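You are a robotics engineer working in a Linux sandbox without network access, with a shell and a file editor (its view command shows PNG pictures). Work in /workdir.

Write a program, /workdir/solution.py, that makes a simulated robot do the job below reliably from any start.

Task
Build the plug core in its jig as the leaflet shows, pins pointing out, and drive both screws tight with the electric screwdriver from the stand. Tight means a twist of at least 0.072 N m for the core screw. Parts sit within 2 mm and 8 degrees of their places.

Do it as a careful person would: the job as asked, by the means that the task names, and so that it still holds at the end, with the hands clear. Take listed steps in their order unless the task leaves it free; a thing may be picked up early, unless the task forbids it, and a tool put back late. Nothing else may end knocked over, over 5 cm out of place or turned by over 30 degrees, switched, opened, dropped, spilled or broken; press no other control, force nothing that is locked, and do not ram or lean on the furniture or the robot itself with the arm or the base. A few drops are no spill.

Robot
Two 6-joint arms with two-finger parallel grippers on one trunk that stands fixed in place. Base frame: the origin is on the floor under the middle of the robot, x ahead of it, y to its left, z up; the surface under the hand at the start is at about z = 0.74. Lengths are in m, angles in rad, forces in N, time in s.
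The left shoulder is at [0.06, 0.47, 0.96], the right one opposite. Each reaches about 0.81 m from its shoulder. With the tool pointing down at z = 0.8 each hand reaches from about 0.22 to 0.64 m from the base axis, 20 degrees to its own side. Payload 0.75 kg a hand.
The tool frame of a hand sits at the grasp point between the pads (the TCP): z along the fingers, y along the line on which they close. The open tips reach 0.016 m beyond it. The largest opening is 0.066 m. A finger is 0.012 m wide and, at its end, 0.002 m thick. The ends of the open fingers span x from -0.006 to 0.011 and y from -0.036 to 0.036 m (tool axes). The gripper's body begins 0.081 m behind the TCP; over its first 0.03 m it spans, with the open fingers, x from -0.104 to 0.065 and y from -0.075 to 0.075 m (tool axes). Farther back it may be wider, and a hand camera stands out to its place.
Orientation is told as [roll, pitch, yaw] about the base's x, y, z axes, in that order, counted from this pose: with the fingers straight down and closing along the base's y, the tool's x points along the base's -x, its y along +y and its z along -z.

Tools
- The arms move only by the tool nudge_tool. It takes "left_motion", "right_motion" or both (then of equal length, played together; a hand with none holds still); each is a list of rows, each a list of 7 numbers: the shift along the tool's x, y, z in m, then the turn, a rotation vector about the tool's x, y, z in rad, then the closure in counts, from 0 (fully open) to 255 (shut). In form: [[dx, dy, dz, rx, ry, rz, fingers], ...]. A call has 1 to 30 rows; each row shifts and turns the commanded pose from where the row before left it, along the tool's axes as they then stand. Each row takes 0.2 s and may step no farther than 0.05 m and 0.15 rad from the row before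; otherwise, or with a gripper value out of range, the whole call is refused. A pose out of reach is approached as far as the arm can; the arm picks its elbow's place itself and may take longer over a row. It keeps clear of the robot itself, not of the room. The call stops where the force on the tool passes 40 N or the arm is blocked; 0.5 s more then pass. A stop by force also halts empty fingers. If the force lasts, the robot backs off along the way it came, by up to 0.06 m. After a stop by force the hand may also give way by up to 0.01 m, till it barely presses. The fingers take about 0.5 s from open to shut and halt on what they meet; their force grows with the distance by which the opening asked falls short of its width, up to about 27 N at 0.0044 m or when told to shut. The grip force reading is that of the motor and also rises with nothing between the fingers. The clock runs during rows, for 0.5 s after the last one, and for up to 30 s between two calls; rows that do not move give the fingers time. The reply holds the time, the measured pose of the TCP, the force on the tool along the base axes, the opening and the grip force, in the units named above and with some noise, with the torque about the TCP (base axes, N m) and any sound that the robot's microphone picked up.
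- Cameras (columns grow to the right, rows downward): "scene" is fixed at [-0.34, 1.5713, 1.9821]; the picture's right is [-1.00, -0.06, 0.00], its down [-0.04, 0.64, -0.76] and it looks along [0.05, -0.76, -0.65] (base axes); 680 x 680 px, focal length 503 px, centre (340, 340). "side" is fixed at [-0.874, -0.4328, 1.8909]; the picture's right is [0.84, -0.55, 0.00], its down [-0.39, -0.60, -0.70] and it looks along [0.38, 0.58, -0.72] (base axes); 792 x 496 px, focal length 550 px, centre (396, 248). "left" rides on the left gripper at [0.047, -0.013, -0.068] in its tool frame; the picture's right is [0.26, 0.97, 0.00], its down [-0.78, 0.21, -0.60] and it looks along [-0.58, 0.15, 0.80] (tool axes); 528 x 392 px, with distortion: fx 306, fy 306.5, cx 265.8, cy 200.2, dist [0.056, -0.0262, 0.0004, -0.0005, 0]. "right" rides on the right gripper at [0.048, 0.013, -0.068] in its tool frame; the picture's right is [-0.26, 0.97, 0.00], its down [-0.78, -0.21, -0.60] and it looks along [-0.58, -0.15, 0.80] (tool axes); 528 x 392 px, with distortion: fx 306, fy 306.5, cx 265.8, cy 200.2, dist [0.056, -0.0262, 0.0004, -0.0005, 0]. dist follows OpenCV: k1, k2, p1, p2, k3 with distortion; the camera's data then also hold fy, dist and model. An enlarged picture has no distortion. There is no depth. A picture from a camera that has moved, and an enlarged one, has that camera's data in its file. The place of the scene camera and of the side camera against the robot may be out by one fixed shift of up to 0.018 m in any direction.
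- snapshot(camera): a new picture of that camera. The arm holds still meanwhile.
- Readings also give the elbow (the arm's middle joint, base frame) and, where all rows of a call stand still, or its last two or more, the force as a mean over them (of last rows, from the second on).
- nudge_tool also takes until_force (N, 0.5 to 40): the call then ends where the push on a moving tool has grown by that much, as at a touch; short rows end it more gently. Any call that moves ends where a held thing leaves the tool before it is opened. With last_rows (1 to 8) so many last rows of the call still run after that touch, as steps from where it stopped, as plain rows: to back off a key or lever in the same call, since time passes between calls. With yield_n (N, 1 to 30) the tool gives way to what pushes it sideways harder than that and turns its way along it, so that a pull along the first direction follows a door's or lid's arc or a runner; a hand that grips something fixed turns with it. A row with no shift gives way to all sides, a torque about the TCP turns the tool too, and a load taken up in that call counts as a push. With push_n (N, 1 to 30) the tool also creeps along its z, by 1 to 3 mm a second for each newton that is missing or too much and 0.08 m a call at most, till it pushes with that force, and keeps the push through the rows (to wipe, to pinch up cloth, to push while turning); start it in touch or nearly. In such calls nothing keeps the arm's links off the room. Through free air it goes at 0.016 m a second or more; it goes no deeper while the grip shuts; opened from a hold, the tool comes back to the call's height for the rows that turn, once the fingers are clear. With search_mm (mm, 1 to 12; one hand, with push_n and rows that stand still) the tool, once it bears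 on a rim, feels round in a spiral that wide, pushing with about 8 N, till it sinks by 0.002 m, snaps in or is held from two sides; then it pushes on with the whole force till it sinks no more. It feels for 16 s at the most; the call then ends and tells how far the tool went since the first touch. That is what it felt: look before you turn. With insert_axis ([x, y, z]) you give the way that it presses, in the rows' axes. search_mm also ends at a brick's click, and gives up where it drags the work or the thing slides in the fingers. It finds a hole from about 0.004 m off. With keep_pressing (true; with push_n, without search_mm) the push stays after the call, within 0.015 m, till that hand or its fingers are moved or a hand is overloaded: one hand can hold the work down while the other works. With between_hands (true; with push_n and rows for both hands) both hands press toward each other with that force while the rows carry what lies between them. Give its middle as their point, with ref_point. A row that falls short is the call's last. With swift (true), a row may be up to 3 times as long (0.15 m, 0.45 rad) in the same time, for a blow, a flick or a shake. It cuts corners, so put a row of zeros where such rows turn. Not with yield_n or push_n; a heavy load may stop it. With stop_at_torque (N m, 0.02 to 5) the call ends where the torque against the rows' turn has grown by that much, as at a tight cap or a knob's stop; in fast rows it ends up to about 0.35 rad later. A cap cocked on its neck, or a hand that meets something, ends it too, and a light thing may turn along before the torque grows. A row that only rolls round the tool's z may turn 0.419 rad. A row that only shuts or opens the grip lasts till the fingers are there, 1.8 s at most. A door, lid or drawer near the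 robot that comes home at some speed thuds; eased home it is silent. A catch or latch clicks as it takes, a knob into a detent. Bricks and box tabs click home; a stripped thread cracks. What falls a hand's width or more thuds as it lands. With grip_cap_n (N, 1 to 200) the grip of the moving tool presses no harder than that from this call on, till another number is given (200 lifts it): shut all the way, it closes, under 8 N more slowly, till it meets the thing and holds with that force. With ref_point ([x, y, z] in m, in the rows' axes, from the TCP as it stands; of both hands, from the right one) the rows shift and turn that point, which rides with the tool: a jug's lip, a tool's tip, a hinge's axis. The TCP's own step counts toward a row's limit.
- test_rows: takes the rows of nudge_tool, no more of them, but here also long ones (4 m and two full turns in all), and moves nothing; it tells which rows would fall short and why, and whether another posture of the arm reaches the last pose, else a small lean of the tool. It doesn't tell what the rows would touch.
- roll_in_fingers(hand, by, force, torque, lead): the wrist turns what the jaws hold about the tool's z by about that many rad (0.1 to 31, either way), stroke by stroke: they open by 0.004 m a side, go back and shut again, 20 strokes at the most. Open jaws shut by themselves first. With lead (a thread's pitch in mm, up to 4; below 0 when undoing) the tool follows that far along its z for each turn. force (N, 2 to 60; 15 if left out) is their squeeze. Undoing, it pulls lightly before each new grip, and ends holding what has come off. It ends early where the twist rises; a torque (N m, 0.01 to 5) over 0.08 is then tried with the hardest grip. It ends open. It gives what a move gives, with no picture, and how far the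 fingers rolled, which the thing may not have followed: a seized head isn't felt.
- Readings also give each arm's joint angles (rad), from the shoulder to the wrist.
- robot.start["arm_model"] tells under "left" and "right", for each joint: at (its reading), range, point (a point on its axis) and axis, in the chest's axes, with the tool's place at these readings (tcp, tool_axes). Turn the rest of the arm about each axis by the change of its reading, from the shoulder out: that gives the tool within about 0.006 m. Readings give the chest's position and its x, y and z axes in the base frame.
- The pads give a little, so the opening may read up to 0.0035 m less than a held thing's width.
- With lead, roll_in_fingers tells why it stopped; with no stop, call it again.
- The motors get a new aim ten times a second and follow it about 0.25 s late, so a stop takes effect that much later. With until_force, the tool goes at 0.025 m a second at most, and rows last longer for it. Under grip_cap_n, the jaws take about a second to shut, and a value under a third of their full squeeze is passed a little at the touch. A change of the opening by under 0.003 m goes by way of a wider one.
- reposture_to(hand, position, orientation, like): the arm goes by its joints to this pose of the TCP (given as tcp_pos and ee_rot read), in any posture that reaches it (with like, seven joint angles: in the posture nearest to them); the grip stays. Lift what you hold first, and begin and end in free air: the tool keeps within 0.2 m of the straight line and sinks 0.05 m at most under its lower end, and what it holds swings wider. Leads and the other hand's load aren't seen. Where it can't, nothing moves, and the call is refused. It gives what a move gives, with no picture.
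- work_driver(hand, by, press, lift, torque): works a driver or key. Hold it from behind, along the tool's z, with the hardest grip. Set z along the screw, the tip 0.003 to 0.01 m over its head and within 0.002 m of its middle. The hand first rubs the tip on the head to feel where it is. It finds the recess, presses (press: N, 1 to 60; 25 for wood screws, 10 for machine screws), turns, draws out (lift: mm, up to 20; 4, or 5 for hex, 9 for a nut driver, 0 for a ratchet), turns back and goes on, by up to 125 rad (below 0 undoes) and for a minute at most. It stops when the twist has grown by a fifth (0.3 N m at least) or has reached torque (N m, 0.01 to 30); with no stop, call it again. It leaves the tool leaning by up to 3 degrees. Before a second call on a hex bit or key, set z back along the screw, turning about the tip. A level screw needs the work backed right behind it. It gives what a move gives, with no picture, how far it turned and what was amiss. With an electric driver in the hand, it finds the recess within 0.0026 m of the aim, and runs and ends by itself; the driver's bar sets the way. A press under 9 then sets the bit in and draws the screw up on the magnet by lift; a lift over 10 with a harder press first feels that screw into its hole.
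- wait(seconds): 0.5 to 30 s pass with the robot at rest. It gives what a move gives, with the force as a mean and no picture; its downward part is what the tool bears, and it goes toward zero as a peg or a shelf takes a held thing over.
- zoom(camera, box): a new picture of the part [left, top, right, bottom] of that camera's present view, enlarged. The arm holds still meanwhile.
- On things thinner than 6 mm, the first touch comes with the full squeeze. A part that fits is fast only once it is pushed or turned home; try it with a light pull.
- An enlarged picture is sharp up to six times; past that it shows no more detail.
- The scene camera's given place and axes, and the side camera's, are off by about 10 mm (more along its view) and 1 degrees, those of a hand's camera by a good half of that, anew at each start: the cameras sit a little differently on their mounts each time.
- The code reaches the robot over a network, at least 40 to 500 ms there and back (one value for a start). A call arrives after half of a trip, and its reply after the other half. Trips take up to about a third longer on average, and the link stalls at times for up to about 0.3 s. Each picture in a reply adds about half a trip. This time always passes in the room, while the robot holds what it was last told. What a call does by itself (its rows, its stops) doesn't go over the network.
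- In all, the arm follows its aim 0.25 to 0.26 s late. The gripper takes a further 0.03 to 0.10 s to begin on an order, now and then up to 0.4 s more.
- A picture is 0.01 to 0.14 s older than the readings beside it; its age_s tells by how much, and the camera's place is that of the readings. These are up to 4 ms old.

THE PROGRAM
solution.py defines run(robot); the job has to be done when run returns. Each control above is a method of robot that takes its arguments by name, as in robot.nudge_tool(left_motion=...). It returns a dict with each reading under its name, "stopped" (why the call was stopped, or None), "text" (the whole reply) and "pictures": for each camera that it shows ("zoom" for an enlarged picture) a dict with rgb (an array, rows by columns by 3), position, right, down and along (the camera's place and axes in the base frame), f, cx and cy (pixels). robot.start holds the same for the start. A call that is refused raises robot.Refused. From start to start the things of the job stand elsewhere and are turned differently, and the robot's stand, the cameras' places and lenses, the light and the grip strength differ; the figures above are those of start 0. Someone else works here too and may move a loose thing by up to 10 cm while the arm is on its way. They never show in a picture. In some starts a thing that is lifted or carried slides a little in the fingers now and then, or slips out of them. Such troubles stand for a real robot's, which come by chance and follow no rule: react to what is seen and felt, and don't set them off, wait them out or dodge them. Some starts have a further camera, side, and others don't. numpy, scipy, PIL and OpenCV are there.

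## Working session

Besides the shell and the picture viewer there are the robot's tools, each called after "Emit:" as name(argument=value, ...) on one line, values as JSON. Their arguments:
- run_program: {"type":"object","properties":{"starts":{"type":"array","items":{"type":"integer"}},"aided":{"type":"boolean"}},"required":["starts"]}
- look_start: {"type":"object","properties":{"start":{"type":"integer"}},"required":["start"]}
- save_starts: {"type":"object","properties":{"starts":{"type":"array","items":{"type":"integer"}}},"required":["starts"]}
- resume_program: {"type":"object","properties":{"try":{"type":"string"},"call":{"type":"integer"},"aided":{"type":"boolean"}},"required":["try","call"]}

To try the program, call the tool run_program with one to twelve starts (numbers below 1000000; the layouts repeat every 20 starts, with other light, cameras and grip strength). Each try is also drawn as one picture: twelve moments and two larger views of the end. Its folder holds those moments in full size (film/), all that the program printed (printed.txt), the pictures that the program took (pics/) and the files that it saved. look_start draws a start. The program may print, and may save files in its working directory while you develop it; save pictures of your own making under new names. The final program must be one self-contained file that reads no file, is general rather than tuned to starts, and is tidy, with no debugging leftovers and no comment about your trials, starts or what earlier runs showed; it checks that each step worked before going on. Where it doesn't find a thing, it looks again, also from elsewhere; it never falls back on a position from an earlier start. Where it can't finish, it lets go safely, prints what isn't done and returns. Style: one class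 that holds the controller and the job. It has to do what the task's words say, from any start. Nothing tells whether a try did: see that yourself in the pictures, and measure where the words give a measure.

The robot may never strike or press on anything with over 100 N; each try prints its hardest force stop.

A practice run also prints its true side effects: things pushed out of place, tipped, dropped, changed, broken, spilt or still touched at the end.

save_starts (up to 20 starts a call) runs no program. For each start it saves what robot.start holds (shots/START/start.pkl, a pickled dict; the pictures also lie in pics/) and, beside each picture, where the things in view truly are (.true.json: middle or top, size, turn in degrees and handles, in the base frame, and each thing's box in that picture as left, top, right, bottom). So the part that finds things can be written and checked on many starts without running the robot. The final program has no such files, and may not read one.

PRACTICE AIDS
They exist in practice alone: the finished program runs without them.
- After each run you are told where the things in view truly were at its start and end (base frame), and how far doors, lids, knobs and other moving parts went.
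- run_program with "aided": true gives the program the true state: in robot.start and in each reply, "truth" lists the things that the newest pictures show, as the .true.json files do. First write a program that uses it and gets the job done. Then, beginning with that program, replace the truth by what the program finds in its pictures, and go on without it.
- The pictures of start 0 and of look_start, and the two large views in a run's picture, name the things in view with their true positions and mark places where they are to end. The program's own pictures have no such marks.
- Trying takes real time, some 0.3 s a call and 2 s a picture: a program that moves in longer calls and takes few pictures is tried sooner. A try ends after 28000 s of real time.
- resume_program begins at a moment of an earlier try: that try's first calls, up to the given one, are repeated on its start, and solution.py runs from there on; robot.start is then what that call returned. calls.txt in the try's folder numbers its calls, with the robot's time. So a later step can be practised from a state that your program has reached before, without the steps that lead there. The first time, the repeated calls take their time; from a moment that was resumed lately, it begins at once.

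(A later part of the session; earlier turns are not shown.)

```bash
cd /workdir; python3 -c "
import pickle,json,numpy,scipy,cv2,PIL
print(numpy.__version__,scipy.__version__,cv2.__version__,PIL.__version__)
for s in range(20):
    d=pickle.load(open(f'shots/{s}/start.pkl','rb'))
    t=json.load(open(f'shots/{s}/pics/000_scene.true.json'))['things']
    print(s,d['left_tcp_pos'],d['right_tcp_pos'],d['chest position'],list(d['pictures']), d['pictures']['scene']['position'],d['pictures']['left']['f'])
    for x in t:
        if x['name'] in ('safety shutter','socket face','cord inlet','rocker switch'): continue
        print('    ',x['name'][:28],x['centre'],x.get('size'),x.get('yaw'),x.get('tilt'),x.get('now'),x.get('axis'))
"; python3 -m pip list 2>/dev/null; python3 -c "import matplotlib" ; python3 -c "import torch"; python3 -c "import numba"
```

```text
2.3.5 1.16.1 4.12.0 12.3.0
0 [0.4087, 0.4331, 1.0683] [0.2864, -0.0295, 1.0655] [-0.0, -0.0001, 0.96] ['scene', 'right', 'left', 'side'] [-0.34    1.5713  1.9821] 306.0
     core shell [0.313, 0.408, 0.75] [0.06, 0.05, 0.012] -3.0 0 None None
     core cover [0.378, 0.303, 0.752] [0.058, 0.05, 0.016] 104.0 0 None None
     contact fork [0.329, 0.112, 0.752] [0.022, 0.004, 0.016] -96.0 0 None None
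     contact fork [0.323, 0.061, 0.752] [0.022, 0.004, 0.016] -96.0 0 None None
     divider [0.318, 0.007, 0.752] [0.026, 0.003, 0.016] -96.0 0 None None
     prong carrier [0.281, 0.078, 0.752] [0.029, 0.017, 0.016] -96.0 0 None None
     core screw [0.273, 0.001, 0.755] [0.009, 0.009, 0.021] -96.0 0 None None
     electric cross screwdriver [0.489, -0.08, 0.899] [0.042, 0.042, 0.134] -90.0 0 None None
     way bar (green end pushed in [0.484, -0.08, 0.848] None None None 0.005 [-1.0, 0.0, -0.01]
     core parts holder [0.301, 0.063, 0.745] [0.164, 0.084, 0.01] -96.0 0 None None
     electric cross screwdriver s [0.49, -0.08, 0.795] None None None 0.0 [-0.01, 0.0, 1.0]
     shell tray [0.345, 0.354, 0.747] [0.21, 0.11, 0.014] -74.0 0 None None
1 [0.3788, 0.2929, 0.9853] [0.2825, -0.0557, 0.9509] [-0.0, 0.0002, 0.9599] ['scene', 'right', 'left', 'side'] [-0.5782  1.148   1.7728] 306.0
     core shell [0.449, 0.352, 0.75] [0.06, 0.05, 0.012] -117.0 0 None None
     core cover [0.398, 0.282, 0.752] [0.058, 0.05, 0.016] -112.0 0 None None
     contact fork [0.392, 0.044, 0.752] [0.022, 0.004, 0.016] -84.0 0 None None
     contact fork [0.397, -0.008, 0.752] [0.022, 0.004, 0.016] -84.0 0 None None
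     divider [0.403, -0.062, 0.752] [0.026, 0.003, 0.016] -84.0 0 None None
     thermal cutout [0.576, 0.27, 0.748] [0.008, 0.012, 0.016] -86.0 0 None None
     prong carrier [0.352, 0.001, 0.752] [0.029, 0.017, 0.016] -84.0 0 None None
     core screw [0.357, -0.044, 0.755] [0.009, 0.009, 0.021] -84.0 0 None None
     core screw [0.36, -0.076, 0.755] [0.009, 0.009, 0.021] -84.0 0 None None
     core parts holder [0.375, -0.01, 0.745] [0.164, 0.084, 0.01] -84.0 0 None None
     shell tray [0.416, 0.326, 0.747] [0.21, 0.11, 0.014] -112.0 0 None None
     electric cross screwdriver [0.589, -0.08, 0.899] [0.042, 0.042, 0.134] -90.0 0 None None
     way bar (green end pushed in [0.584, -0.08, 0.848] None None None 0.005 [-1.0, 0.0, -0.01]
     electric cross screwdriver s [0.59, -0.08, 0.795] None None None 0.0 [-0.01, 0.0, 1.0]
     core leaflet [0.72, 0.229, 0.873] [0.42, 0.193, 0.265] -89.0 0 None None
2 [0.2707, 0.103, 1.0569] [0.365, -0.2018, 1.017] [-0.0, -0.0, 0.96] ['scene', 'right', 'left', 'side'] [-1.1202  1.4047  2.2334] 306.0
     core shell [0.426, 0.254, 0.75] [0.06, 0.05, 0.012] -149.0 0 None None
     core cover [0.46, 0.173, 0.752] [0.058, 0.05, 0.016] -59.0 0 None None
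     contact fork [0.4, -0.082, 0.752] [0.022, 0.004, 0.016] -87.0 0 None None
     contact fork [0.403, -0.134, 0.752] [0.022, 0.004, 0.016] -87.0 0 None None
     divider [0.407, -0.188, 0.752] [0.026, 0.003, 0.016] -87.0 0 None None
     thermal cutout [0.468, -0.263, 0.748] [0.008, 0.012, 0.016] 56.0 0 None None
     prong carrier [0.359, -0.124, 0.752] [0.029, 0.017, 0.016] -87.0 0 None None
     core screw [0.362, -0.169, 0.755] [0.009, 0.009, 0.021] -87.0 0 None None
     core screw [0.363, -0.201, 0.755] [0.009, 0.009, 0.021] -87.0 0 None None
     electric cross screwdriver [0.589, -0.23, 0.899] [0.042, 0.042, 0.134] -90.0 0 None None
     way bar (green end pushed in [0.584, -0.23, 0.848] None None None 0.005 [-1.0, 0.0, -0.01]
     core parts holder [0.382, -0.135, 0.745] [0.164, 0.084, 0.01] -87.0 0 None None
     electric cross screwdriver s [0.59, -0.23, 0.795] None None None 0.0 [-0.01, 0.0, 1.0]
     shell tray [0.435, 0.214, 0.747] [0.21, 0.11, 0.014] -59.0 0 None None
3 [0.3451, 0.0723, 0.9813] [0.4568, -0.3294, 1.0194] [0.0, 0.0002, 0.9599] ['scene', 'right', 'left', 'side'] [-1.0207 -0.9697  2.0964] 306.0
     core shell [0.394, 0.273, 0.75] [0.06, 0.05, 0.012] -95.0 0 None None
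     core cover [0.379, 0.154, 0.752] [0.058, 0.05, 0.016] -170.0 0 None None
     thermal cutout [0.465, 0.01, 0.748] [0.008, 0.012, 0.016] 13.0 0 None None
     prong carrier [0.304, -0.173, 0.752] [0.029, 0.017, 0.016] -83.0 0 None None
     electric cross screwdriver [0.439, -0.18, 0.899] [0.042, 0.042, 0.134] -90.0 0 None None
     shell tray [0.39, 0.227, 0.747] [0.21, 0.11, 0.014] -95.0 0 None None
     core leaflet [0.635, -0.005, 0.873] [0.42, 0.193, 0.265] -89.0 0 None None
     core parts holder [0.328, -0.183, 0.745] [0.164, 0.084, 0.01] -83.0 0 None None
4 [0.2884, 0.0078, 1.0494] [0.3374, -0.3238, 1.0304] [-0.0001, 0.0, 0.96] ['scene', 'right', 'left', 'side'] [0.0723 1.4082 1.8213] 306.0
     core shell [0.292, 0.093, 0.75] [0.06, 0.05, 0.012] -93.0 0 None None
     core cover [0.286, -0.002, 0.752] [0.058, 0.05, 0.016] -93.0 0 None None
     contact fork [0.393, -0.173, 0.752] [0.022, 0.004, 0.016] -81.0 0 None None
     contact fork [0.401, -0.225, 0.752] [0.022, 0.004, 0.016] -81.0 0 None None
     divider [0.41, -0.278, 0.752] [0.026, 0.003, 0.016] -81.0 0 None None
     prong carrier [0.356, -0.219, 0.752] [0.029, 0.017, 0.016] -81.0 0 None None
     core screw [0.363, -0.263, 0.755] [0.009, 0.009, 0.021] -81.0 0 None None
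     core screw [0.368, -0.295, 0.755] [0.009, 0.009, 0.021] -81.0 0 None None
     electric cross screwdriver [0.489, -0.28, 0.899] [0.042, 0.042, 0.134] -90.0 0 None None
     way bar (green end pushed in [0.484, -0.28, 0.848] None None None 0.005 [-1.0, 0.0, -0.01]
     electric cross screwdriver s [0.49, -0.28, 0.795] None None None 0.0 [-0.01, 0.0, 1.0]
     core parts holder [0.38, -0.228, 0.745] [0.164, 0.084, 0.01] -81.0 0 None None
     shell tray [0.289, 0.046, 0.747] [0.21, 0.11, 0.014] -93.0 0 None None
     core leaflet [0.65, 0.12, 0.873] [0.42, 0.193, 0.265] -106.0 0 None None
5 [0.287, 0.0351, 1.0607] [0.4316, -0.3862, 1.0617] [-0.0001, -0.0001, 0.96] ['scene', 'right', 'left', 'side'] [-0.0195  0.9759  1.7987] 306.0
     core shell [0.429, 0.208, 0.75] [0.06, 0.05, 0.012] 178.0 0 None None
     core cover [0.388, 0.094, 0.752] [0.058, 0.05, 0.016] -105.0 0 None None
     contact fork [0.409, -0.202, 0.752] [0.022, 0.004, 0.016] -78.0 0 None None
     divider [0.431, -0.305, 0.752] [0.026, 0.003, 0.016] -78.0 0 None None
     thermal cutout [0.503, -0.364, 0.748] [0.008, 0.012, 0.016] -55.0 0 None None
     prong carrier [0.374, -0.249, 0.752] [0.029, 0.017, 0.016] -78.0 0 None None
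     electric cross screwdriver [0.539, -0.28, 0.899] [0.042, 0.042, 0.134] -90.0 0 None None
     core parts holder [0.398, -0.257, 0.745] [0.164, 0.084, 0.01] -78.0 0 None None
     shell tray [0.401, 0.14, 0.747] [0.21, 0.11, 0.014] -105.0 0 None None
6 [0.3488, 0.0514, 1.0261] [0.3581, -0.2752, 1.0186] [-0.0001, 0.0, 0.9601] ['scene', 'right', 'left', 'side'] [-0.0981 -1.3926  1.741 ] 306.0
     core shell [0.361, 0.267, 0.75] [0.06, 0.05, 0.012] -80.0 0 None None
     core cover [0.377, 0.174, 0.752] [0.058, 0.05, 0.016] -80.0 0 None None
     thermal cutout [0.409, -0.186, 0.748] [0.008, 0.012, 0.016] 169.0 0 None None
     prong carrier [0.29, -0.185, 0.752] [0.029, 0.017, 0.016] -112.0 0 None None
     electric cross screwdriver [0.489, -0.23, 0.899] [0.042, 0.042, 0.134] -90.0 0 None None
     way bar (green end pushed in [0.484, -0.23, 0.848] None None None 0.005 [-1.0, 0.0, -0.01]
     electric cross screwdriver s [0.49, -0.23, 0.795] None None None 0.0 [-0.01, 0.0, 1.0]
     core parts holder [0.306, -0.205, 0.745] [0.164, 0.084, 0.01] -112.0 0 None None
     shell tray [0.369, 0.221, 0.747] [0.21, 0.11, 0.014] -80.0 0 None None
     core leaflet [0.642, -0.031, 0.873] [0.42, 0.193, 0.265] -85.0 0 None None
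7 [0.3464, 0.0652, 0.982] [0.3836, -0.2794, 0.9991] [-0.0001, 0.0001, 0.96] ['scene', 'right', 'left', 'side'] [-0.5893 -0.7715  1.9475] 306.0
     core shell [0.373, 0.324, 0.75] [0.06, 0.05, 0.012] -95.0 0 None None
     core cover [0.389, 0.23, 0.752] [0.058, 0.05, 0.016] 53.0 0 None None
     prong carrier [0.264, -0.168, 0.752] [0.029, 0.017, 0.016] -97.0 0 None None
     electric cross screwdriver [0.439, -0.18, 0.899] [0.042, 0.042, 0.134] -90.0 0 None None
     way bar (green end pushed in [0.434, -0.18, 0.848] None None None 0.005 [-1.0, 0.0, -0.01]
     electric cross screwdriver s [0.44, -0.18, 0.795] None None None 0.0 [-0.01, 0.0, 1.0]
     core parts holder [0.284, -0.184, 0.745] [0.164, 0.084, 0.01] -97.0 0 None None
     core leaflet [0.615, 0.152, 0.873] [0.42, 0.193, 0.265] -77.0 0 None None
     shell tray [0.369, 0.277, 0.747] [0.21, 0.11, 0.014] -95.0 0 None None
8 [0.3488, 0.0498, 1.0014] [0.352, -0.2255, 1.0693] [-0.0001, -0.0001, 0.96] ['scene', 'right', 'left', 'side'] [0.0652 1.235  1.5712] 306.0
     core shell [0.321, 0.252, 0.75] [0.06, 0.05, 0.012] -25.0 0 None None
     core cover [0.329, 0.143, 0.752] [0.058, 0.05, 0.016] -45.0 0 None None
     divider [0.297, -0.22, 0.752] [0.026, 0.003, 0.016] -98.0 0 None None
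     thermal cutout [0.366, -0.299, 0.748] [0.008, 0.012, 0.016] -48.0 0 None None
     prong carrier [0.263, -0.147, 0.752] [0.029, 0.017, 0.016] -98.0 0 None None
     electric cross screwdriver [0.489, -0.18, 0.899] [0.042, 0.042, 0.134] -90.0 0 None None
     way bar (green end pushed in [0.484, -0.18, 0.848] None None None 0.005 [-1.0, 0.0, -0.01]
     shell tray [0.324, 0.188, 0.747] [0.21, 0.11, 0.014] -101.0 0 None None
     core parts holder [0.283, -0.163, 0.745] [0.164, 0.084, 0.01] -98.0 0 None None
     core leaflet [0.662, 0.143, 0.873] [0.42, 0.193, 0.265] -109.0 0 None None
9 [0.2792, 0.0764, 1.0689] [0.4127, -0.2903, 1.008] [-0.0001, -0.0, 0.9599] ['scene', 'right', 'left', 'side'] [-0.675  -0.8536  1.8046] 306.0
     core shell [0.484, 0.32, 0.75] [0.06, 0.05, 0.012] -81.0 0 None None
     core cover [0.478, 0.201, 0.752] [0.058, 0.05, 0.016] 36.0 0 None None
     contact fork [0.467, -0.114, 0.752] [0.022, 0.004, 0.016] -104.0 0 None None
     contact fork [0.455, -0.165, 0.752] [0.022, 0.004, 0.016] -104.0 0 None None
     divider [0.442, -0.217, 0.752] [0.026, 0.003, 0.016] -104.0 0 None None
     thermal cutout [0.341, 0.152, 0.748] [0.008, 0.012, 0.016] 40.0 0 None None
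     prong carrier [0.415, -0.141, 0.752] [0.029, 0.017, 0.016] -104.0 0 None None
     core screw [0.404, -0.185, 0.755] [0.009, 0.009, 0.021] -104.0 0 None None
     electric cross screwdriver [0.539, -0.18, 0.899] [0.042, 0.042, 0.134] -90.0 0 None None
     core parts holder [0.433, -0.159, 0.745] [0.164, 0.084, 0.01] -104.0 0 None None
     shell tray [0.463, 0.254, 0.747] [0.21, 0.11, 0.014] -101.0 0 None None
10 [0.3091, 0.1718, 1.0534] [0.3326, -0.1181, 0.9767] [0.0001, -0.0, 0.9601] ['scene', 'right', 'left', 'side'] [-0.5644  1.0961  1.8342] 306.0
     core shell [0.486, 0.375, 0.75] [0.06, 0.05, 0.012] -77.0 0 None None
     core cover [0.507, 0.282, 0.752] [0.058, 0.05, 0.016] -77.0 0 None None
     contact fork [0.412, -0.066, 0.752] [0.022, 0.004, 0.016] -116.0 0 None None
     contact fork [0.389, -0.113, 0.752] [0.022, 0.004, 0.016] -116.0 0 None None
     divider [0.365, -0.161, 0.752] [0.026, 0.003, 0.016] -116.0 0 None None
     prong carrier [0.355, -0.081, 0.752] [0.029, 0.017, 0.016] -116.0 0 None None
     core screw [0.335, -0.122, 0.755] [0.009, 0.009, 0.021] -116.0 0 None None
     core screw [0.321, -0.151, 0.755] [0.009, 0.009, 0.021] -116.0 0 None None
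     electric cross screwdriver [0.539, -0.13, 0.899] [0.042, 0.042, 0.134] -90.0 0 None None
     core parts holder [0.369, -0.103, 0.745] [0.164, 0.084, 0.01] -116.0 0 None None
     way bar (green end pushed in [0.534, -0.13, 0.848] None None None 0.005 [-1.0, 0.0, -0.01]
     electric cross screwdriver s [0.54, -0.13, 0.795] None None None 0.0 [-0.01, 0.0, 1.0]
     shell tray [0.496, 0.329, 0.747] [0.21, 0.11, 0.014] -77.0 0 None None
11 [0.3445, 0.0746, 1.0043] [0.3173, -0.1554, 1.0482] [-0.0002, 0.0001, 0.96] ['scene', 'right', 'left', 'side'] [0.0049 1.2434 1.5446] 306.0
     core shell [0.384, 0.267, 0.75] [0.06, 0.05, 0.012] 154.0 0 None None
     core cover [0.315, 0.138, 0.752] [0.058, 0.05, 0.016] -83.0 0 None None
     contact fork [0.388, -0.095, 0.752] [0.022, 0.004, 0.016] -94.0 0 None None
     contact fork [0.384, -0.147, 0.752] [0.022, 0.004, 0.016] -94.0 0 None None
     divider [0.38, -0.201, 0.752] [0.026, 0.003, 0.016] -94.0 0 None None
     thermal cutout [0.235, -0.149, 0.748] [0.008, 0.012, 0.016] -136.0 0 None None
     prong carrier [0.341, -0.131, 0.752] [0.029, 0.017, 0.016] -94.0 0 None None
     core screw [0.338, -0.176, 0.755] [0.009, 0.009, 0.021] -94.0 0 None None
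     core screw [0.336, -0.208, 0.755] [0.009, 0.009, 0.021] -94.0 0 None None
     electric cross screwdriver [0.489, -0.18, 0.899] [0.042, 0.042, 0.134] -90.0 0 None None
     way bar (green end pushed in [0.484, -0.18, 0.848] None None None 0.005 [-1.0, 0.0, -0.01]
     shell tray [0.344, 0.204, 0.747] [0.21, 0.11, 0.014] -119.0 0 None None
     core parts holder [0.362, -0.146, 0.745] [0.164, 0.084, 0.01] -94.0 0 None None
     electric cross screwdriver s [0.49, -0.18, 0.795] None None None 0.0 [-0.01, 0.0, 1.0]
     core leaflet [0.636, 0.235, 0.873] [0.42, 0.193, 0.265] -93.0 0 None None
12 [0.3108, 0.1695, 1.0549] [0.3326, -0.1187, 1.0191] [0.0, 0.0, 0.96] ['scene', 'right', 'left', 'side'] [ 0.2512 -0.7918  1.8302] 306.0
     core shell [0.512, 0.307, 0.75] [0.06, 0.05, 0.012] 165.0 0 None None
     core cover [0.464, 0.225, 0.752] [0.058, 0.05, 0.016] -104.0 0 None None
     contact fork [0.399, 0.005, 0.752] [0.022, 0.004, 0.016] -64.0 0 None None
     contact fork [0.422, -0.042, 0.752] [0.022, 0.004, 0.016] -64.0 0 None None
     divider [0.445, -0.091, 0.752] [0.026, 0.003, 0.016] -64.0 0 None None
     thermal cutout [0.383, -0.185, 0.748] [0.008, 0.012, 0.016] 151.0 0 None None
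     prong carrier [0.376, -0.05, 0.752] [0.029, 0.017, 0.016] -64.0 0 None None
     core screw [0.396, -0.09, 0.755] [0.009, 0.009, 0.021] -64.0 0 None None
     core screw [0.41, -0.119, 0.755] [0.009, 0.009, 0.021] -64.0 0 None None
     core parts holder [0.402, -0.052, 0.745] [0.164, 0.084, 0.01] -64.0 0 None None
     electric cross screwdriver [0.589, -0.18, 0.899] [0.042, 0.042, 0.134] -90.0 0 None None
     way bar (green end pushed in [0.584, -0.18, 0.848] None None None 0.005 [-1.0, 0.0, -0.01]
     electric cross screwdriver s [0.59, -0.18, 0.795] None None None 0.0 [-0.01, 0.0, 1.0]
     shell tray [0.515, 0.286, 0.747] [0.21, 0.11, 0.014] -119.0 0 None None
13 [0.346, 0.0694, 0.9929] [0.3729, -0.2842, 1.047] [0.0, -0.0001, 0.9598] ['scene', 'right', 'left', 'side'] [-0.8967 -0.7316  1.746 ] 306.0
     core shell [0.352, 0.277, 0.75] [0.06, 0.05, 0.012] -71.0 0 None None
     core cover [0.374, 0.173, 0.752] [0.058, 0.05, 0.016] -113.0 0 None None
     contact fork [0.409, -0.136, 0.752] [0.022, 0.004, 0.016] -62.0 0 None None
     contact fork [0.433, -0.182, 0.752] [0.022, 0.004, 0.016] -62.0 0 None None
     divider [0.458, -0.23, 0.752] [0.026, 0.003, 0.016] -62.0 0 None None
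     thermal cutout [0.426, -0.05, 0.748] [0.008, 0.012, 0.016] -4.0 0 None None
     prong carrier [0.388, -0.191, 0.752] [0.029, 0.017, 0.016] -62.0 0 None None
     core screw [0.409, -0.231, 0.755] [0.009, 0.009, 0.021] -62.0 0 None None
     core screw [0.424, -0.259, 0.755] [0.009, 0.009, 0.021] -62.0 0 None None
     electric cross screwdriver [0.539, -0.18, 0.899] [0.042, 0.042, 0.134] -90.0 0 None None
     shell tray [0.368, 0.232, 0.747] [0.21, 0.11, 0.014] -71.0 0 None None
     core parts holder [0.414, -0.192, 0.745] [0.164, 0.084, 0.01] -62.0 0 None None
     core leaflet [0.668, 0.11, 0.873] [0.42, 0.193, 0.265] -102.0 0 None None
14 [0.3304, 0.1268, 1.0197] [0.3328, -0.1167, 0.9846] [-0.0001, 0.0001, 0.96] ['scene', 'right', 'left', 'side'] [-0.4453  1.0203  1.9527] 306.0
     core shell [0.344, 0.361, 0.75] [0.06, 0.05, 0.012] -75.0 0 None None
     core cover [0.325, 0.275, 0.752] [0.058, 0.05, 0.016] -72.0 0 None None
     contact fork [0.37, -0.048, 0.752] [0.022, 0.004, 0.016] -120.0 0 None None
     contact fork [0.344, -0.093, 0.752] [0.022, 0.004, 0.016] -120.0 0 None None
     divider [0.316, -0.139, 0.752] [0.026, 0.003, 0.016] -120.0 0 None None
     thermal cutout [0.329, -0.25, 0.748] [0.008, 0.012, 0.016] 20.0 0 None None
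     prong carrier [0.312, -0.059, 0.752] [0.029, 0.017, 0.016] -120.0 0 None None
     core screw [0.289, -0.098, 0.755] [0.009, 0.009, 0.021] -120.0 0 None None
     core screw [0.273, -0.126, 0.755] [0.009, 0.009, 0.021] -120.0 0 None None
     electric cross screwdriver [0.439, -0.13, 0.899] [0.042, 0.042, 0.134] -90.0 0 None None
     way bar (green end pushed in [0.434, -0.13, 0.848] None None None 0.005 [-1.0, 0.0, -0.01]
     electric cross screwdriver s [0.44, -0.13, 0.795] None None None 0.0 [-0.01, 0.0, 1.0]
     core parts holder [0.324, -0.082, 0.745] [0.164, 0.084, 0.01] -120.0 0 None None
     shell tray [0.345, 0.334, 0.747] [0.21, 0.11, 0.014] -92.0 0 None None
     core leaflet [0.648, 0.238, 0.873] [0.42, 0.193, 0.265] -77.0 0 None None
15 [0.3493, 0.0517, 1.0018] [0.4007, -0.3025, 1.07] [0.0002, -0.0001, 0.96] ['scene', 'right', 'left', 'side'] [ 0.0189 -1.7622  1.9942] 306.0
     core shell [0.455, 0.241, 0.75] [0.06, 0.05, 0.012] 68.0 0 None None
     core cover [0.426, 0.164, 0.752] [0.058, 0.05, 0.016] -104.0 0 None None
     contact fork [0.358, -0.124, 0.752] [0.022, 0.004, 0.016] -68.0 0 None None
     contact fork [0.378, -0.172, 0.752] [0.022, 0.004, 0.016] -68.0 0 None None
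     divider [0.398, -0.222, 0.752] [0.026, 0.003, 0.016] -68.0 0 None None
     prong carrier [0.332, -0.176, 0.752] [0.029, 0.017, 0.016] -68.0 0 None None
     electric cross screwdriver [0.539, -0.23, 0.899] [0.042, 0.042, 0.134] -90.0 0 None None
     way bar (green end pushed in [0.534, -0.23, 0.848] None None None 0.005 [-1.0, 0.0, -0.01]
     shell tray [0.438, 0.21, 0.747] [0.21, 0.11, 0.014] -104.0 0 None None
     core parts holder [0.357, -0.18, 0.745] [0.164, 0.084, 0.01] -68.0 0 None None
     core leaflet [0.747, 0.076, 0.873] [0.42, 0.193, 0.265] -75.0 0 None None
16 [0.3233, 0.1424, 1.0439] [0.3372, -0.1036, 1.0209] [0.0, -0.0001, 0.9599] ['scene', 'right', 'left', 'side'] [-0.416  -0.7485  1.8379] 306.0
     core shell [0.342, 0.274, 0.75] [0.06, 0.05, 0.012] -19.0 0 None None
     core cover [0.273, 0.204, 0.752] [0.058, 0.05, 0.016] 130.0 0 None None
     divider [0.27, -0.11, 0.752] [0.026, 0.003, 0.016] -79.0 0 None None
     thermal cutout [0.416, -0.078, 0.748] [0.008, 0.012, 0.016] -152.0 0 None None
     electric cross screwdriver [0.439, -0.18, 0.899] [0.042, 0.042, 0.134] -90.0 0 None None
     way bar (green end pushed in [0.434, -0.18, 0.848] None None None 0.005 [-1.0, 0.0, -0.01]
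     electric cross screwdriver s [0.44, -0.18, 0.795] None None None 0.0 [-0.01, 0.0, 1.0]
     core parts holder [0.238, -0.061, 0.745] [0.164, 0.084, 0.01] -79.0 0 None None
     core leaflet [0.553, 0.143, 0.873] [0.42, 0.193, 0.265] -93.0 0 None None
     shell tray [0.312, 0.251, 0.747] [0.21, 0.11, 0.014] -111.0 0 None None
17 [0.3371, 0.1068, 0.9872] [0.4539, -0.3135, 1.0128] [-0.0002, 0.0, 0.9598] ['scene', 'right', 'left', 'side'] [-1.1118  0.7641  1.6372] 306.0
     core shell [0.425, 0.157, 0.75] [0.06, 0.05, 0.012] 122.0 0 None None
     core cover [0.375, 0.077, 0.752] [0.058, 0.05, 0.016] -162.0 0 None None
     contact fork [0.344, -0.115, 0.752] [0.022, 0.004, 0.016] -79.0 0 None None
     divider [0.354, -0.168, 0.752] [0.026, 0.003, 0.016] -79.0 0 None None
     thermal cutout [0.428, -0.126, 0.748] [0.008, 0.012, 0.016] 33.0 0 None None
     prong carrier [0.298, -0.111, 0.752] [0.029, 0.017, 0.016] -79.0 0 None None
     core screw [0.306, -0.155, 0.755] [0.009, 0.009, 0.021] -79.0 0 None None
     core screw [0.312, -0.186, 0.755] [0.009, 0.009, 0.021] -79.0 0 None None
     electric cross screwdriver [0.539, -0.23, 0.899] [0.042, 0.042, 0.134] -90.0 0 None None
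     way bar (green end pushed in [0.534, -0.23, 0.848] None None None 0.005 [-1.0, 0.0, -0.01]
     electric cross screwdriver s [0.54, -0.23, 0.795] None None None 0.0 [-0.01, 0.0, 1.0]
     shell tray [0.39, 0.117, 0.747] [0.21, 0.11, 0.014] -117.0 0 None None
     core parts holder [0.322, -0.12, 0.745] [0.164, 0.084, 0.01] -79.0 0 None None
     core leaflet [0.743, 0.034, 0.873] [0.42, 0.193, 0.265] -79.0 0 None None
18 [0.3509, 0.0329, 0.9959] [0.3468, -0.2333, 1.0674] [-0.0001, 0.0, 0.9601] ['scene', 'right', 'left', 'side'] [-0.3424  1.1987  2.1979] 306.0
     core shell [0.494, 0.279, 0.75] [0.06, 0.05, 0.012] -124.0 0 None None
     core cover [0.43, 0.182, 0.752] [0.058, 0.05, 0.016] -57.0 0 None None
     contact fork [0.35, -0.167, 0.752] [0.022, 0.004, 0.016] -69.0 0 None None
     contact fork [0.369, -0.215, 0.752] [0.022, 0.004, 0.016] -69.0 0 None None
     divider [0.388, -0.266, 0.752] [0.026, 0.003, 0.016] -69.0 0 None None
     thermal cutout [0.383, 0.053, 0.748] [0.008, 0.012, 0.016] 19.0 0 None None
     prong carrier [0.323, -0.219, 0.752] [0.029, 0.017, 0.016] -69.0 0 None None
     core screw [0.339, -0.261, 0.755] [0.009, 0.009, 0.021] -69.0 0 None None
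     core screw [0.351, -0.291, 0.755] [0.009, 0.009, 0.021] -69.0 0 None None
     electric cross screwdriver [0.539, -0.23, 0.899] [0.042, 0.042, 0.134] -90.0 0 None None
     way bar (green end pushed in [0.534, -0.23, 0.848] None None None 0.005 [-1.0, 0.0, -0.01]
     core parts holder [0.348, -0.223, 0.745] [0.164, 0.084, 0.01] -69.0 0 None None
     shell tray [0.467, 0.241, 0.747] [0.21, 0.11, 0.014] -124.0 0 None None
19 [0.3501, 0.0454, 1.0271] [0.3785, -0.3725, 1.0617] [0.0002, -0.0001, 0.96] ['scene', 'right', 'left', 'side'] [ 0.1725 -1.15    1.6339] 306.0
     core shell [0.464, 0.205, 0.75] [0.06, 0.05, 0.012] -167.0 0 None None
     core cover [0.417, 0.104, 0.752] [0.058, 0.05, 0.016] -157.0 0 None None
     contact fork [0.387, -0.198, 0.752] [0.022, 0.004, 0.016] -59.0 0 None None
     contact fork [0.413, -0.243, 0.752] [0.022, 0.004, 0.016] -59.0 0 None None
     divider [0.441, -0.289, 0.752] [0.026, 0.003, 0.016] -59.0 0 None None
     thermal cutout [0.56, 0.048, 0.748] [0.008, 0.012, 0.016] -90.0 0 None None
     prong carrier [0.369, -0.254, 0.752] [0.029, 0.017, 0.016] -59.0 0 None None
     core screw [0.392, -0.293, 0.755] [0.009, 0.009, 0.021] -59.0 0 None None
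     core screw [0.408, -0.32, 0.755] [0.009, 0.009, 0.021] -59.0 0 None None
     electric cross screwdriver [0.589, -0.28, 0.899] [0.042, 0.042, 0.134] -90.0 0 None None
     way bar (green end pushed in [0.584, -0.28, 0.848] None None None 0.005 [-1.0, 0.0, -0.01]
     shell tray [0.449, 0.174, 0.747] [0.21, 0.11, 0.014] -109.0 0 None None
     core parts holder [0.394, -0.254, 0.745] [0.164, 0.084, 0.01] -59.0 0 None None
     electric cross screwdriver s [0.59, -0.28, 0.795] None None None 0.0 [-0.01, 0.0, 1.0]Traceback (most recent call last):
  File "<string>", line 1, in <module>
    import matplotlib
ModuleNotFoundError: No module named 'matplotlib'
Traceback (most recent call last):
  File "<string>", line 1, in <module>
    import torch
ModuleNotFoundError: No module named 'torch'
Traceback (most recent call last):
  File "<string>", line 1, in <module>
    import numba
ModuleNotFoundError: No module named 'numba'
```

```bash
cd /workdir; mkdir -p v; python3 -c "
from PIL import Image
for c,n in (('scene',4),('left',4),('right',4)):
    ims=[Image.open(f'shots/{s}/pics/000_{c}.png') for s in range(20)]
    print([i.size for i in ims])
    W,H=(400,400) if c=='scene' else (396,294)
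    M=Image.new('RGB',(W*5,H*4))
    for k,i in enumerate(ims):
        i=i.copy(); i.thumbnail((W,H)); M.paste(i,(k%5*W,k//5*H))
    M.save(f'v/all_{c}.png')
"
```

```text
[(680, 680), (680, 680), (680, 680), (680, 680), (680, 680), (680, 680), (680, 680), (680, 680), (680, 680), (680, 680), (680, 680), (680, 680), (680, 680), (680, 680), (680, 680), (680, 680), (680, 680), (680, 680), (680, 680), (680, 680)]
[(528, 392), (528, 392), (528, 392), (528, 392), (528, 392), (528, 392), (528, 392), (528, 392), (528, 392), (528, 392), (528, 392), (528, 392), (528, 392), (528, 392), (528, 392), (528, 392), (528, 392), (528, 392), (528, 392), (528, 392)]
[(528, 392), (528, 392), (528, 392), (528, 392), (528, 392), (528, 392), (528, 392), (528, 392), (528, 392), (528, 392), (528, 392), (528, 392), (528, 392), (528, 392), (528, 392), (528, 392), (528, 392), (528, 392), (528, 392), (528, 392)]
```

View /workdir/v/all_scene.png

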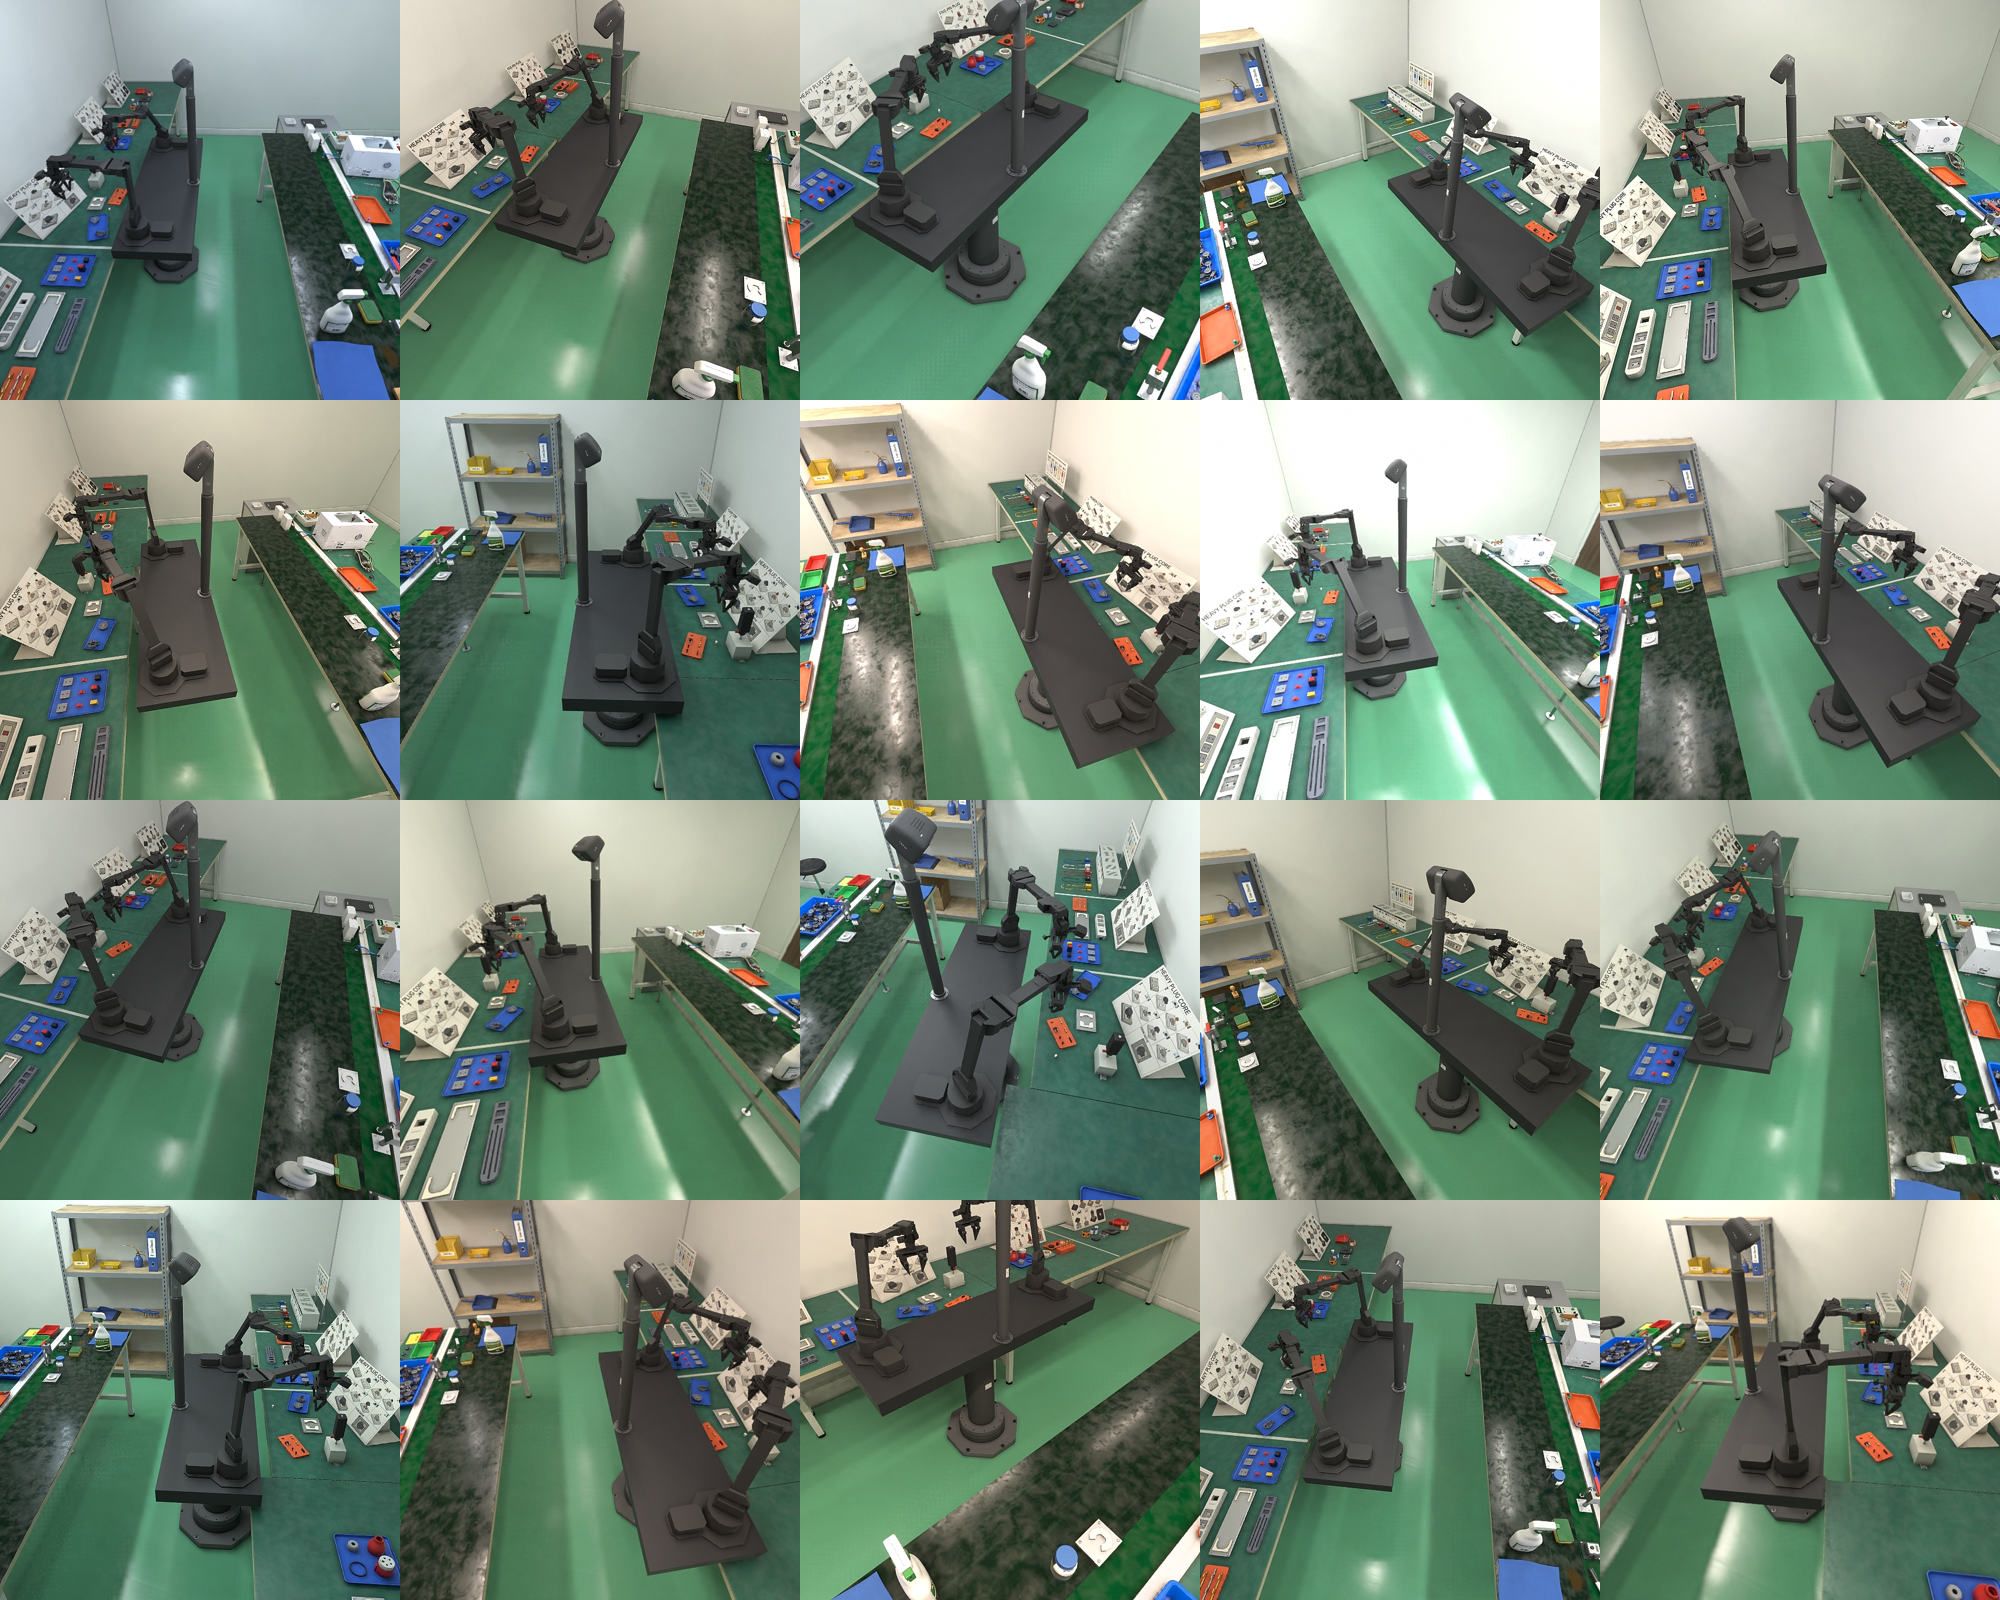

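View /workdir/v/all_left.png

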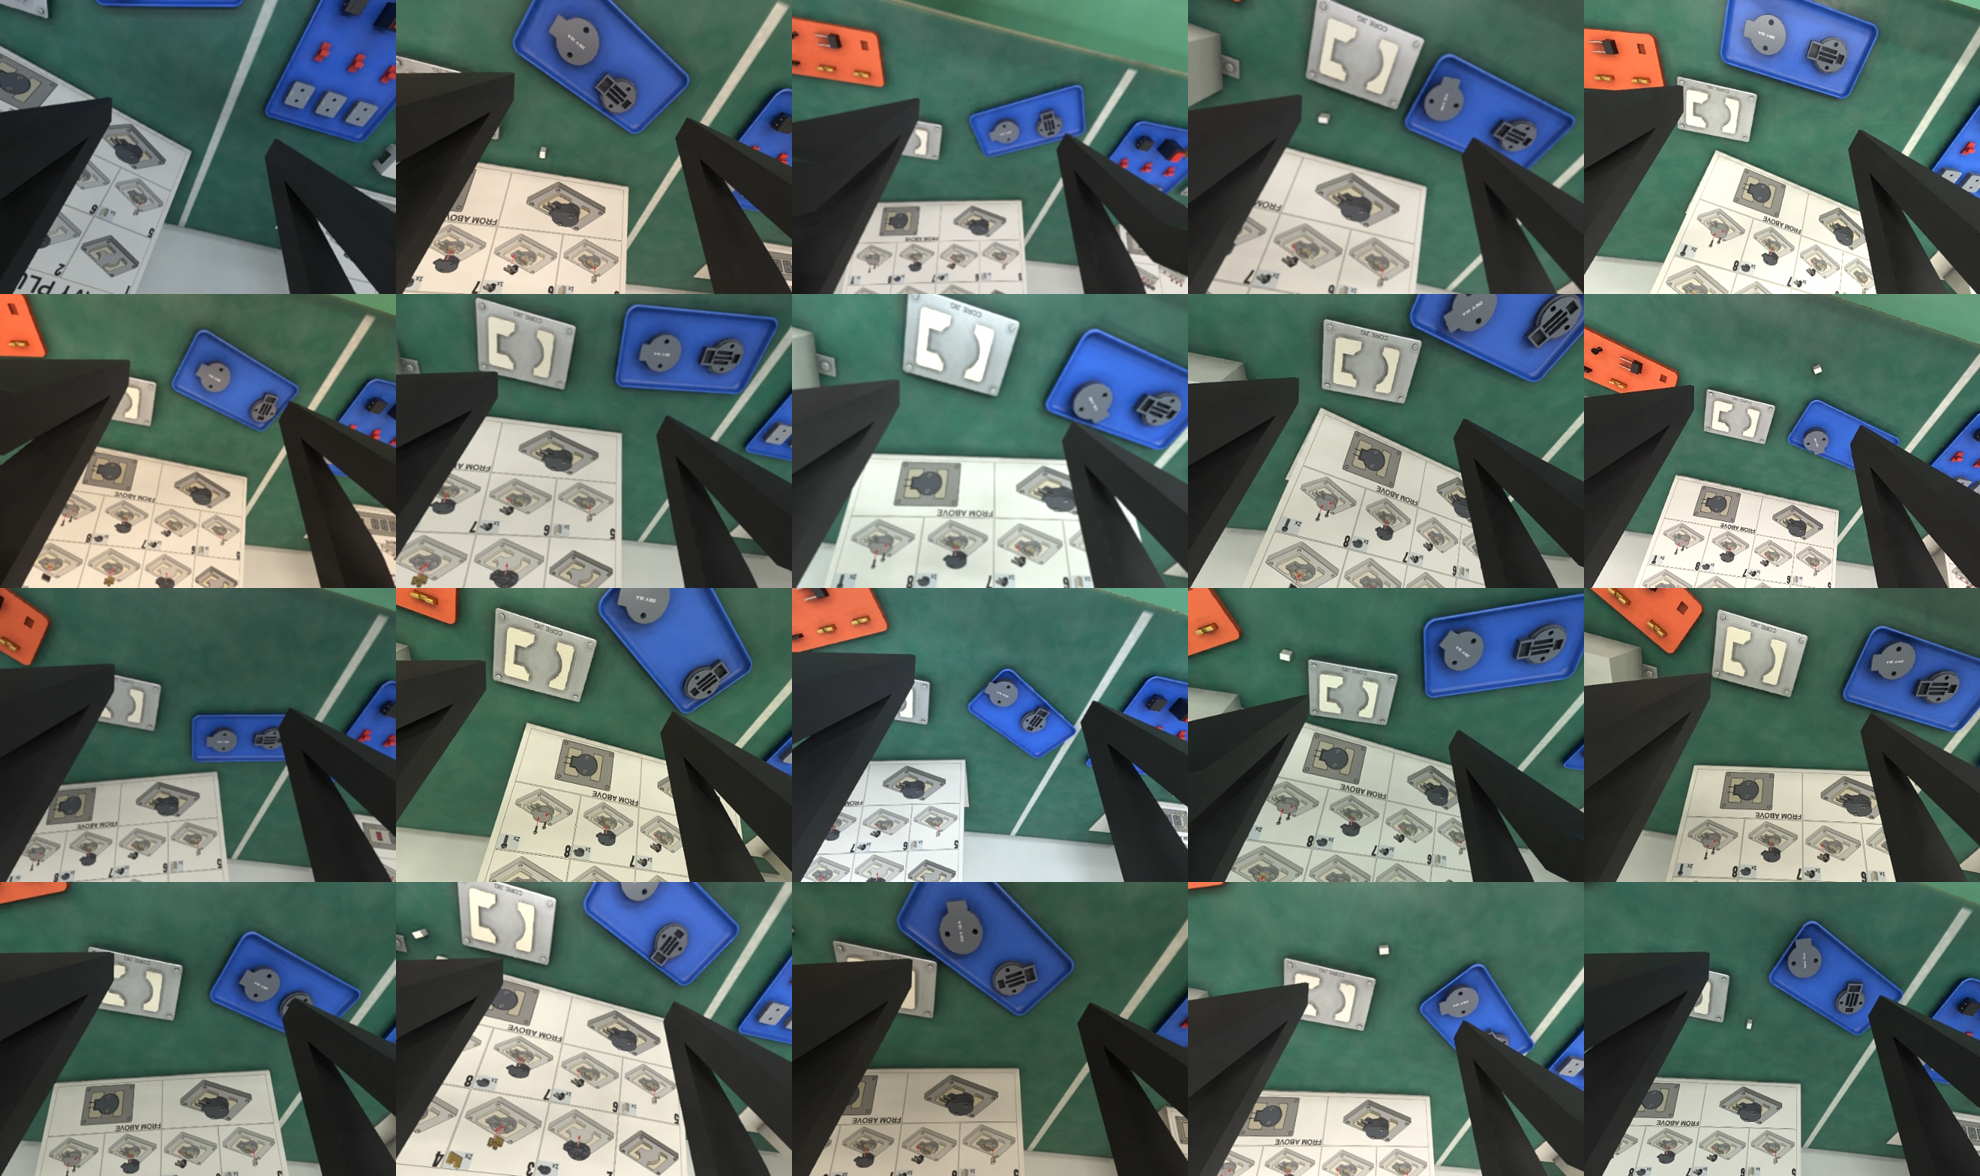

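```bash
cd /workdir; cat > solution.py <<'EOF'
import numpy as np, pickle
from scipy.spatial.transform import Rotation as Ro
R0=np.diag([-1.,1,-1])
def pose(r,h):
    return np.array(r[h+'_tcp_pos']), Ro.from_euler('xyz',r[h+'_ee_rot']).as_matrix()@R0
def rows(p,R,p1,R1,g,st=0.03,an=0.12):
    rv=Ro.from_matrix(R.T@R1).as_rotvec()
    n=int(max(1,np.ceil(np.linalg.norm(p1-p)/st),np.ceil(np.linalg.norm(rv)/an)))
    out=[];Rc=R
    for i in range(n):
        out.append([float(x) for x in Rc.T@(p1-p)/n]+[float(x) for x in rv/n]+[g])
        Rc=Rc@Ro.from_rotvec(rv/n).as_matrix()
    return out
def run(robot):
    r=robot.start
    print([a for a in dir(robot)])
    print(r.get('truth'))
    p,R=pose(r,'left')
    p1=np.array([0.30,0.12,1.05]);R1=Ro.from_euler('xyz',[0,-0.6,-0.2]).as_matrix()@R0
    r=robot.nudge_tool(left_motion=rows(p,R,p1,R1,0))
    print(r['text']); print(list(r), list(r['pictures']))
    r=robot.snapshot(camera='left'); print(r['text'])
    for x in range(100,440,85):
        for y in range(0,260,64):
            r=robot.zoom(camera='left',box=[x,y,x+100,y+75])
    print(r['text']); print({k:v for k,v in r['pictures']['zoom'].items() if k!='rgb'}, r['pictures']['zoom']['rgb'].shape)
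    print(r.get('truth'))
EOF
```

```text
(no output)
```

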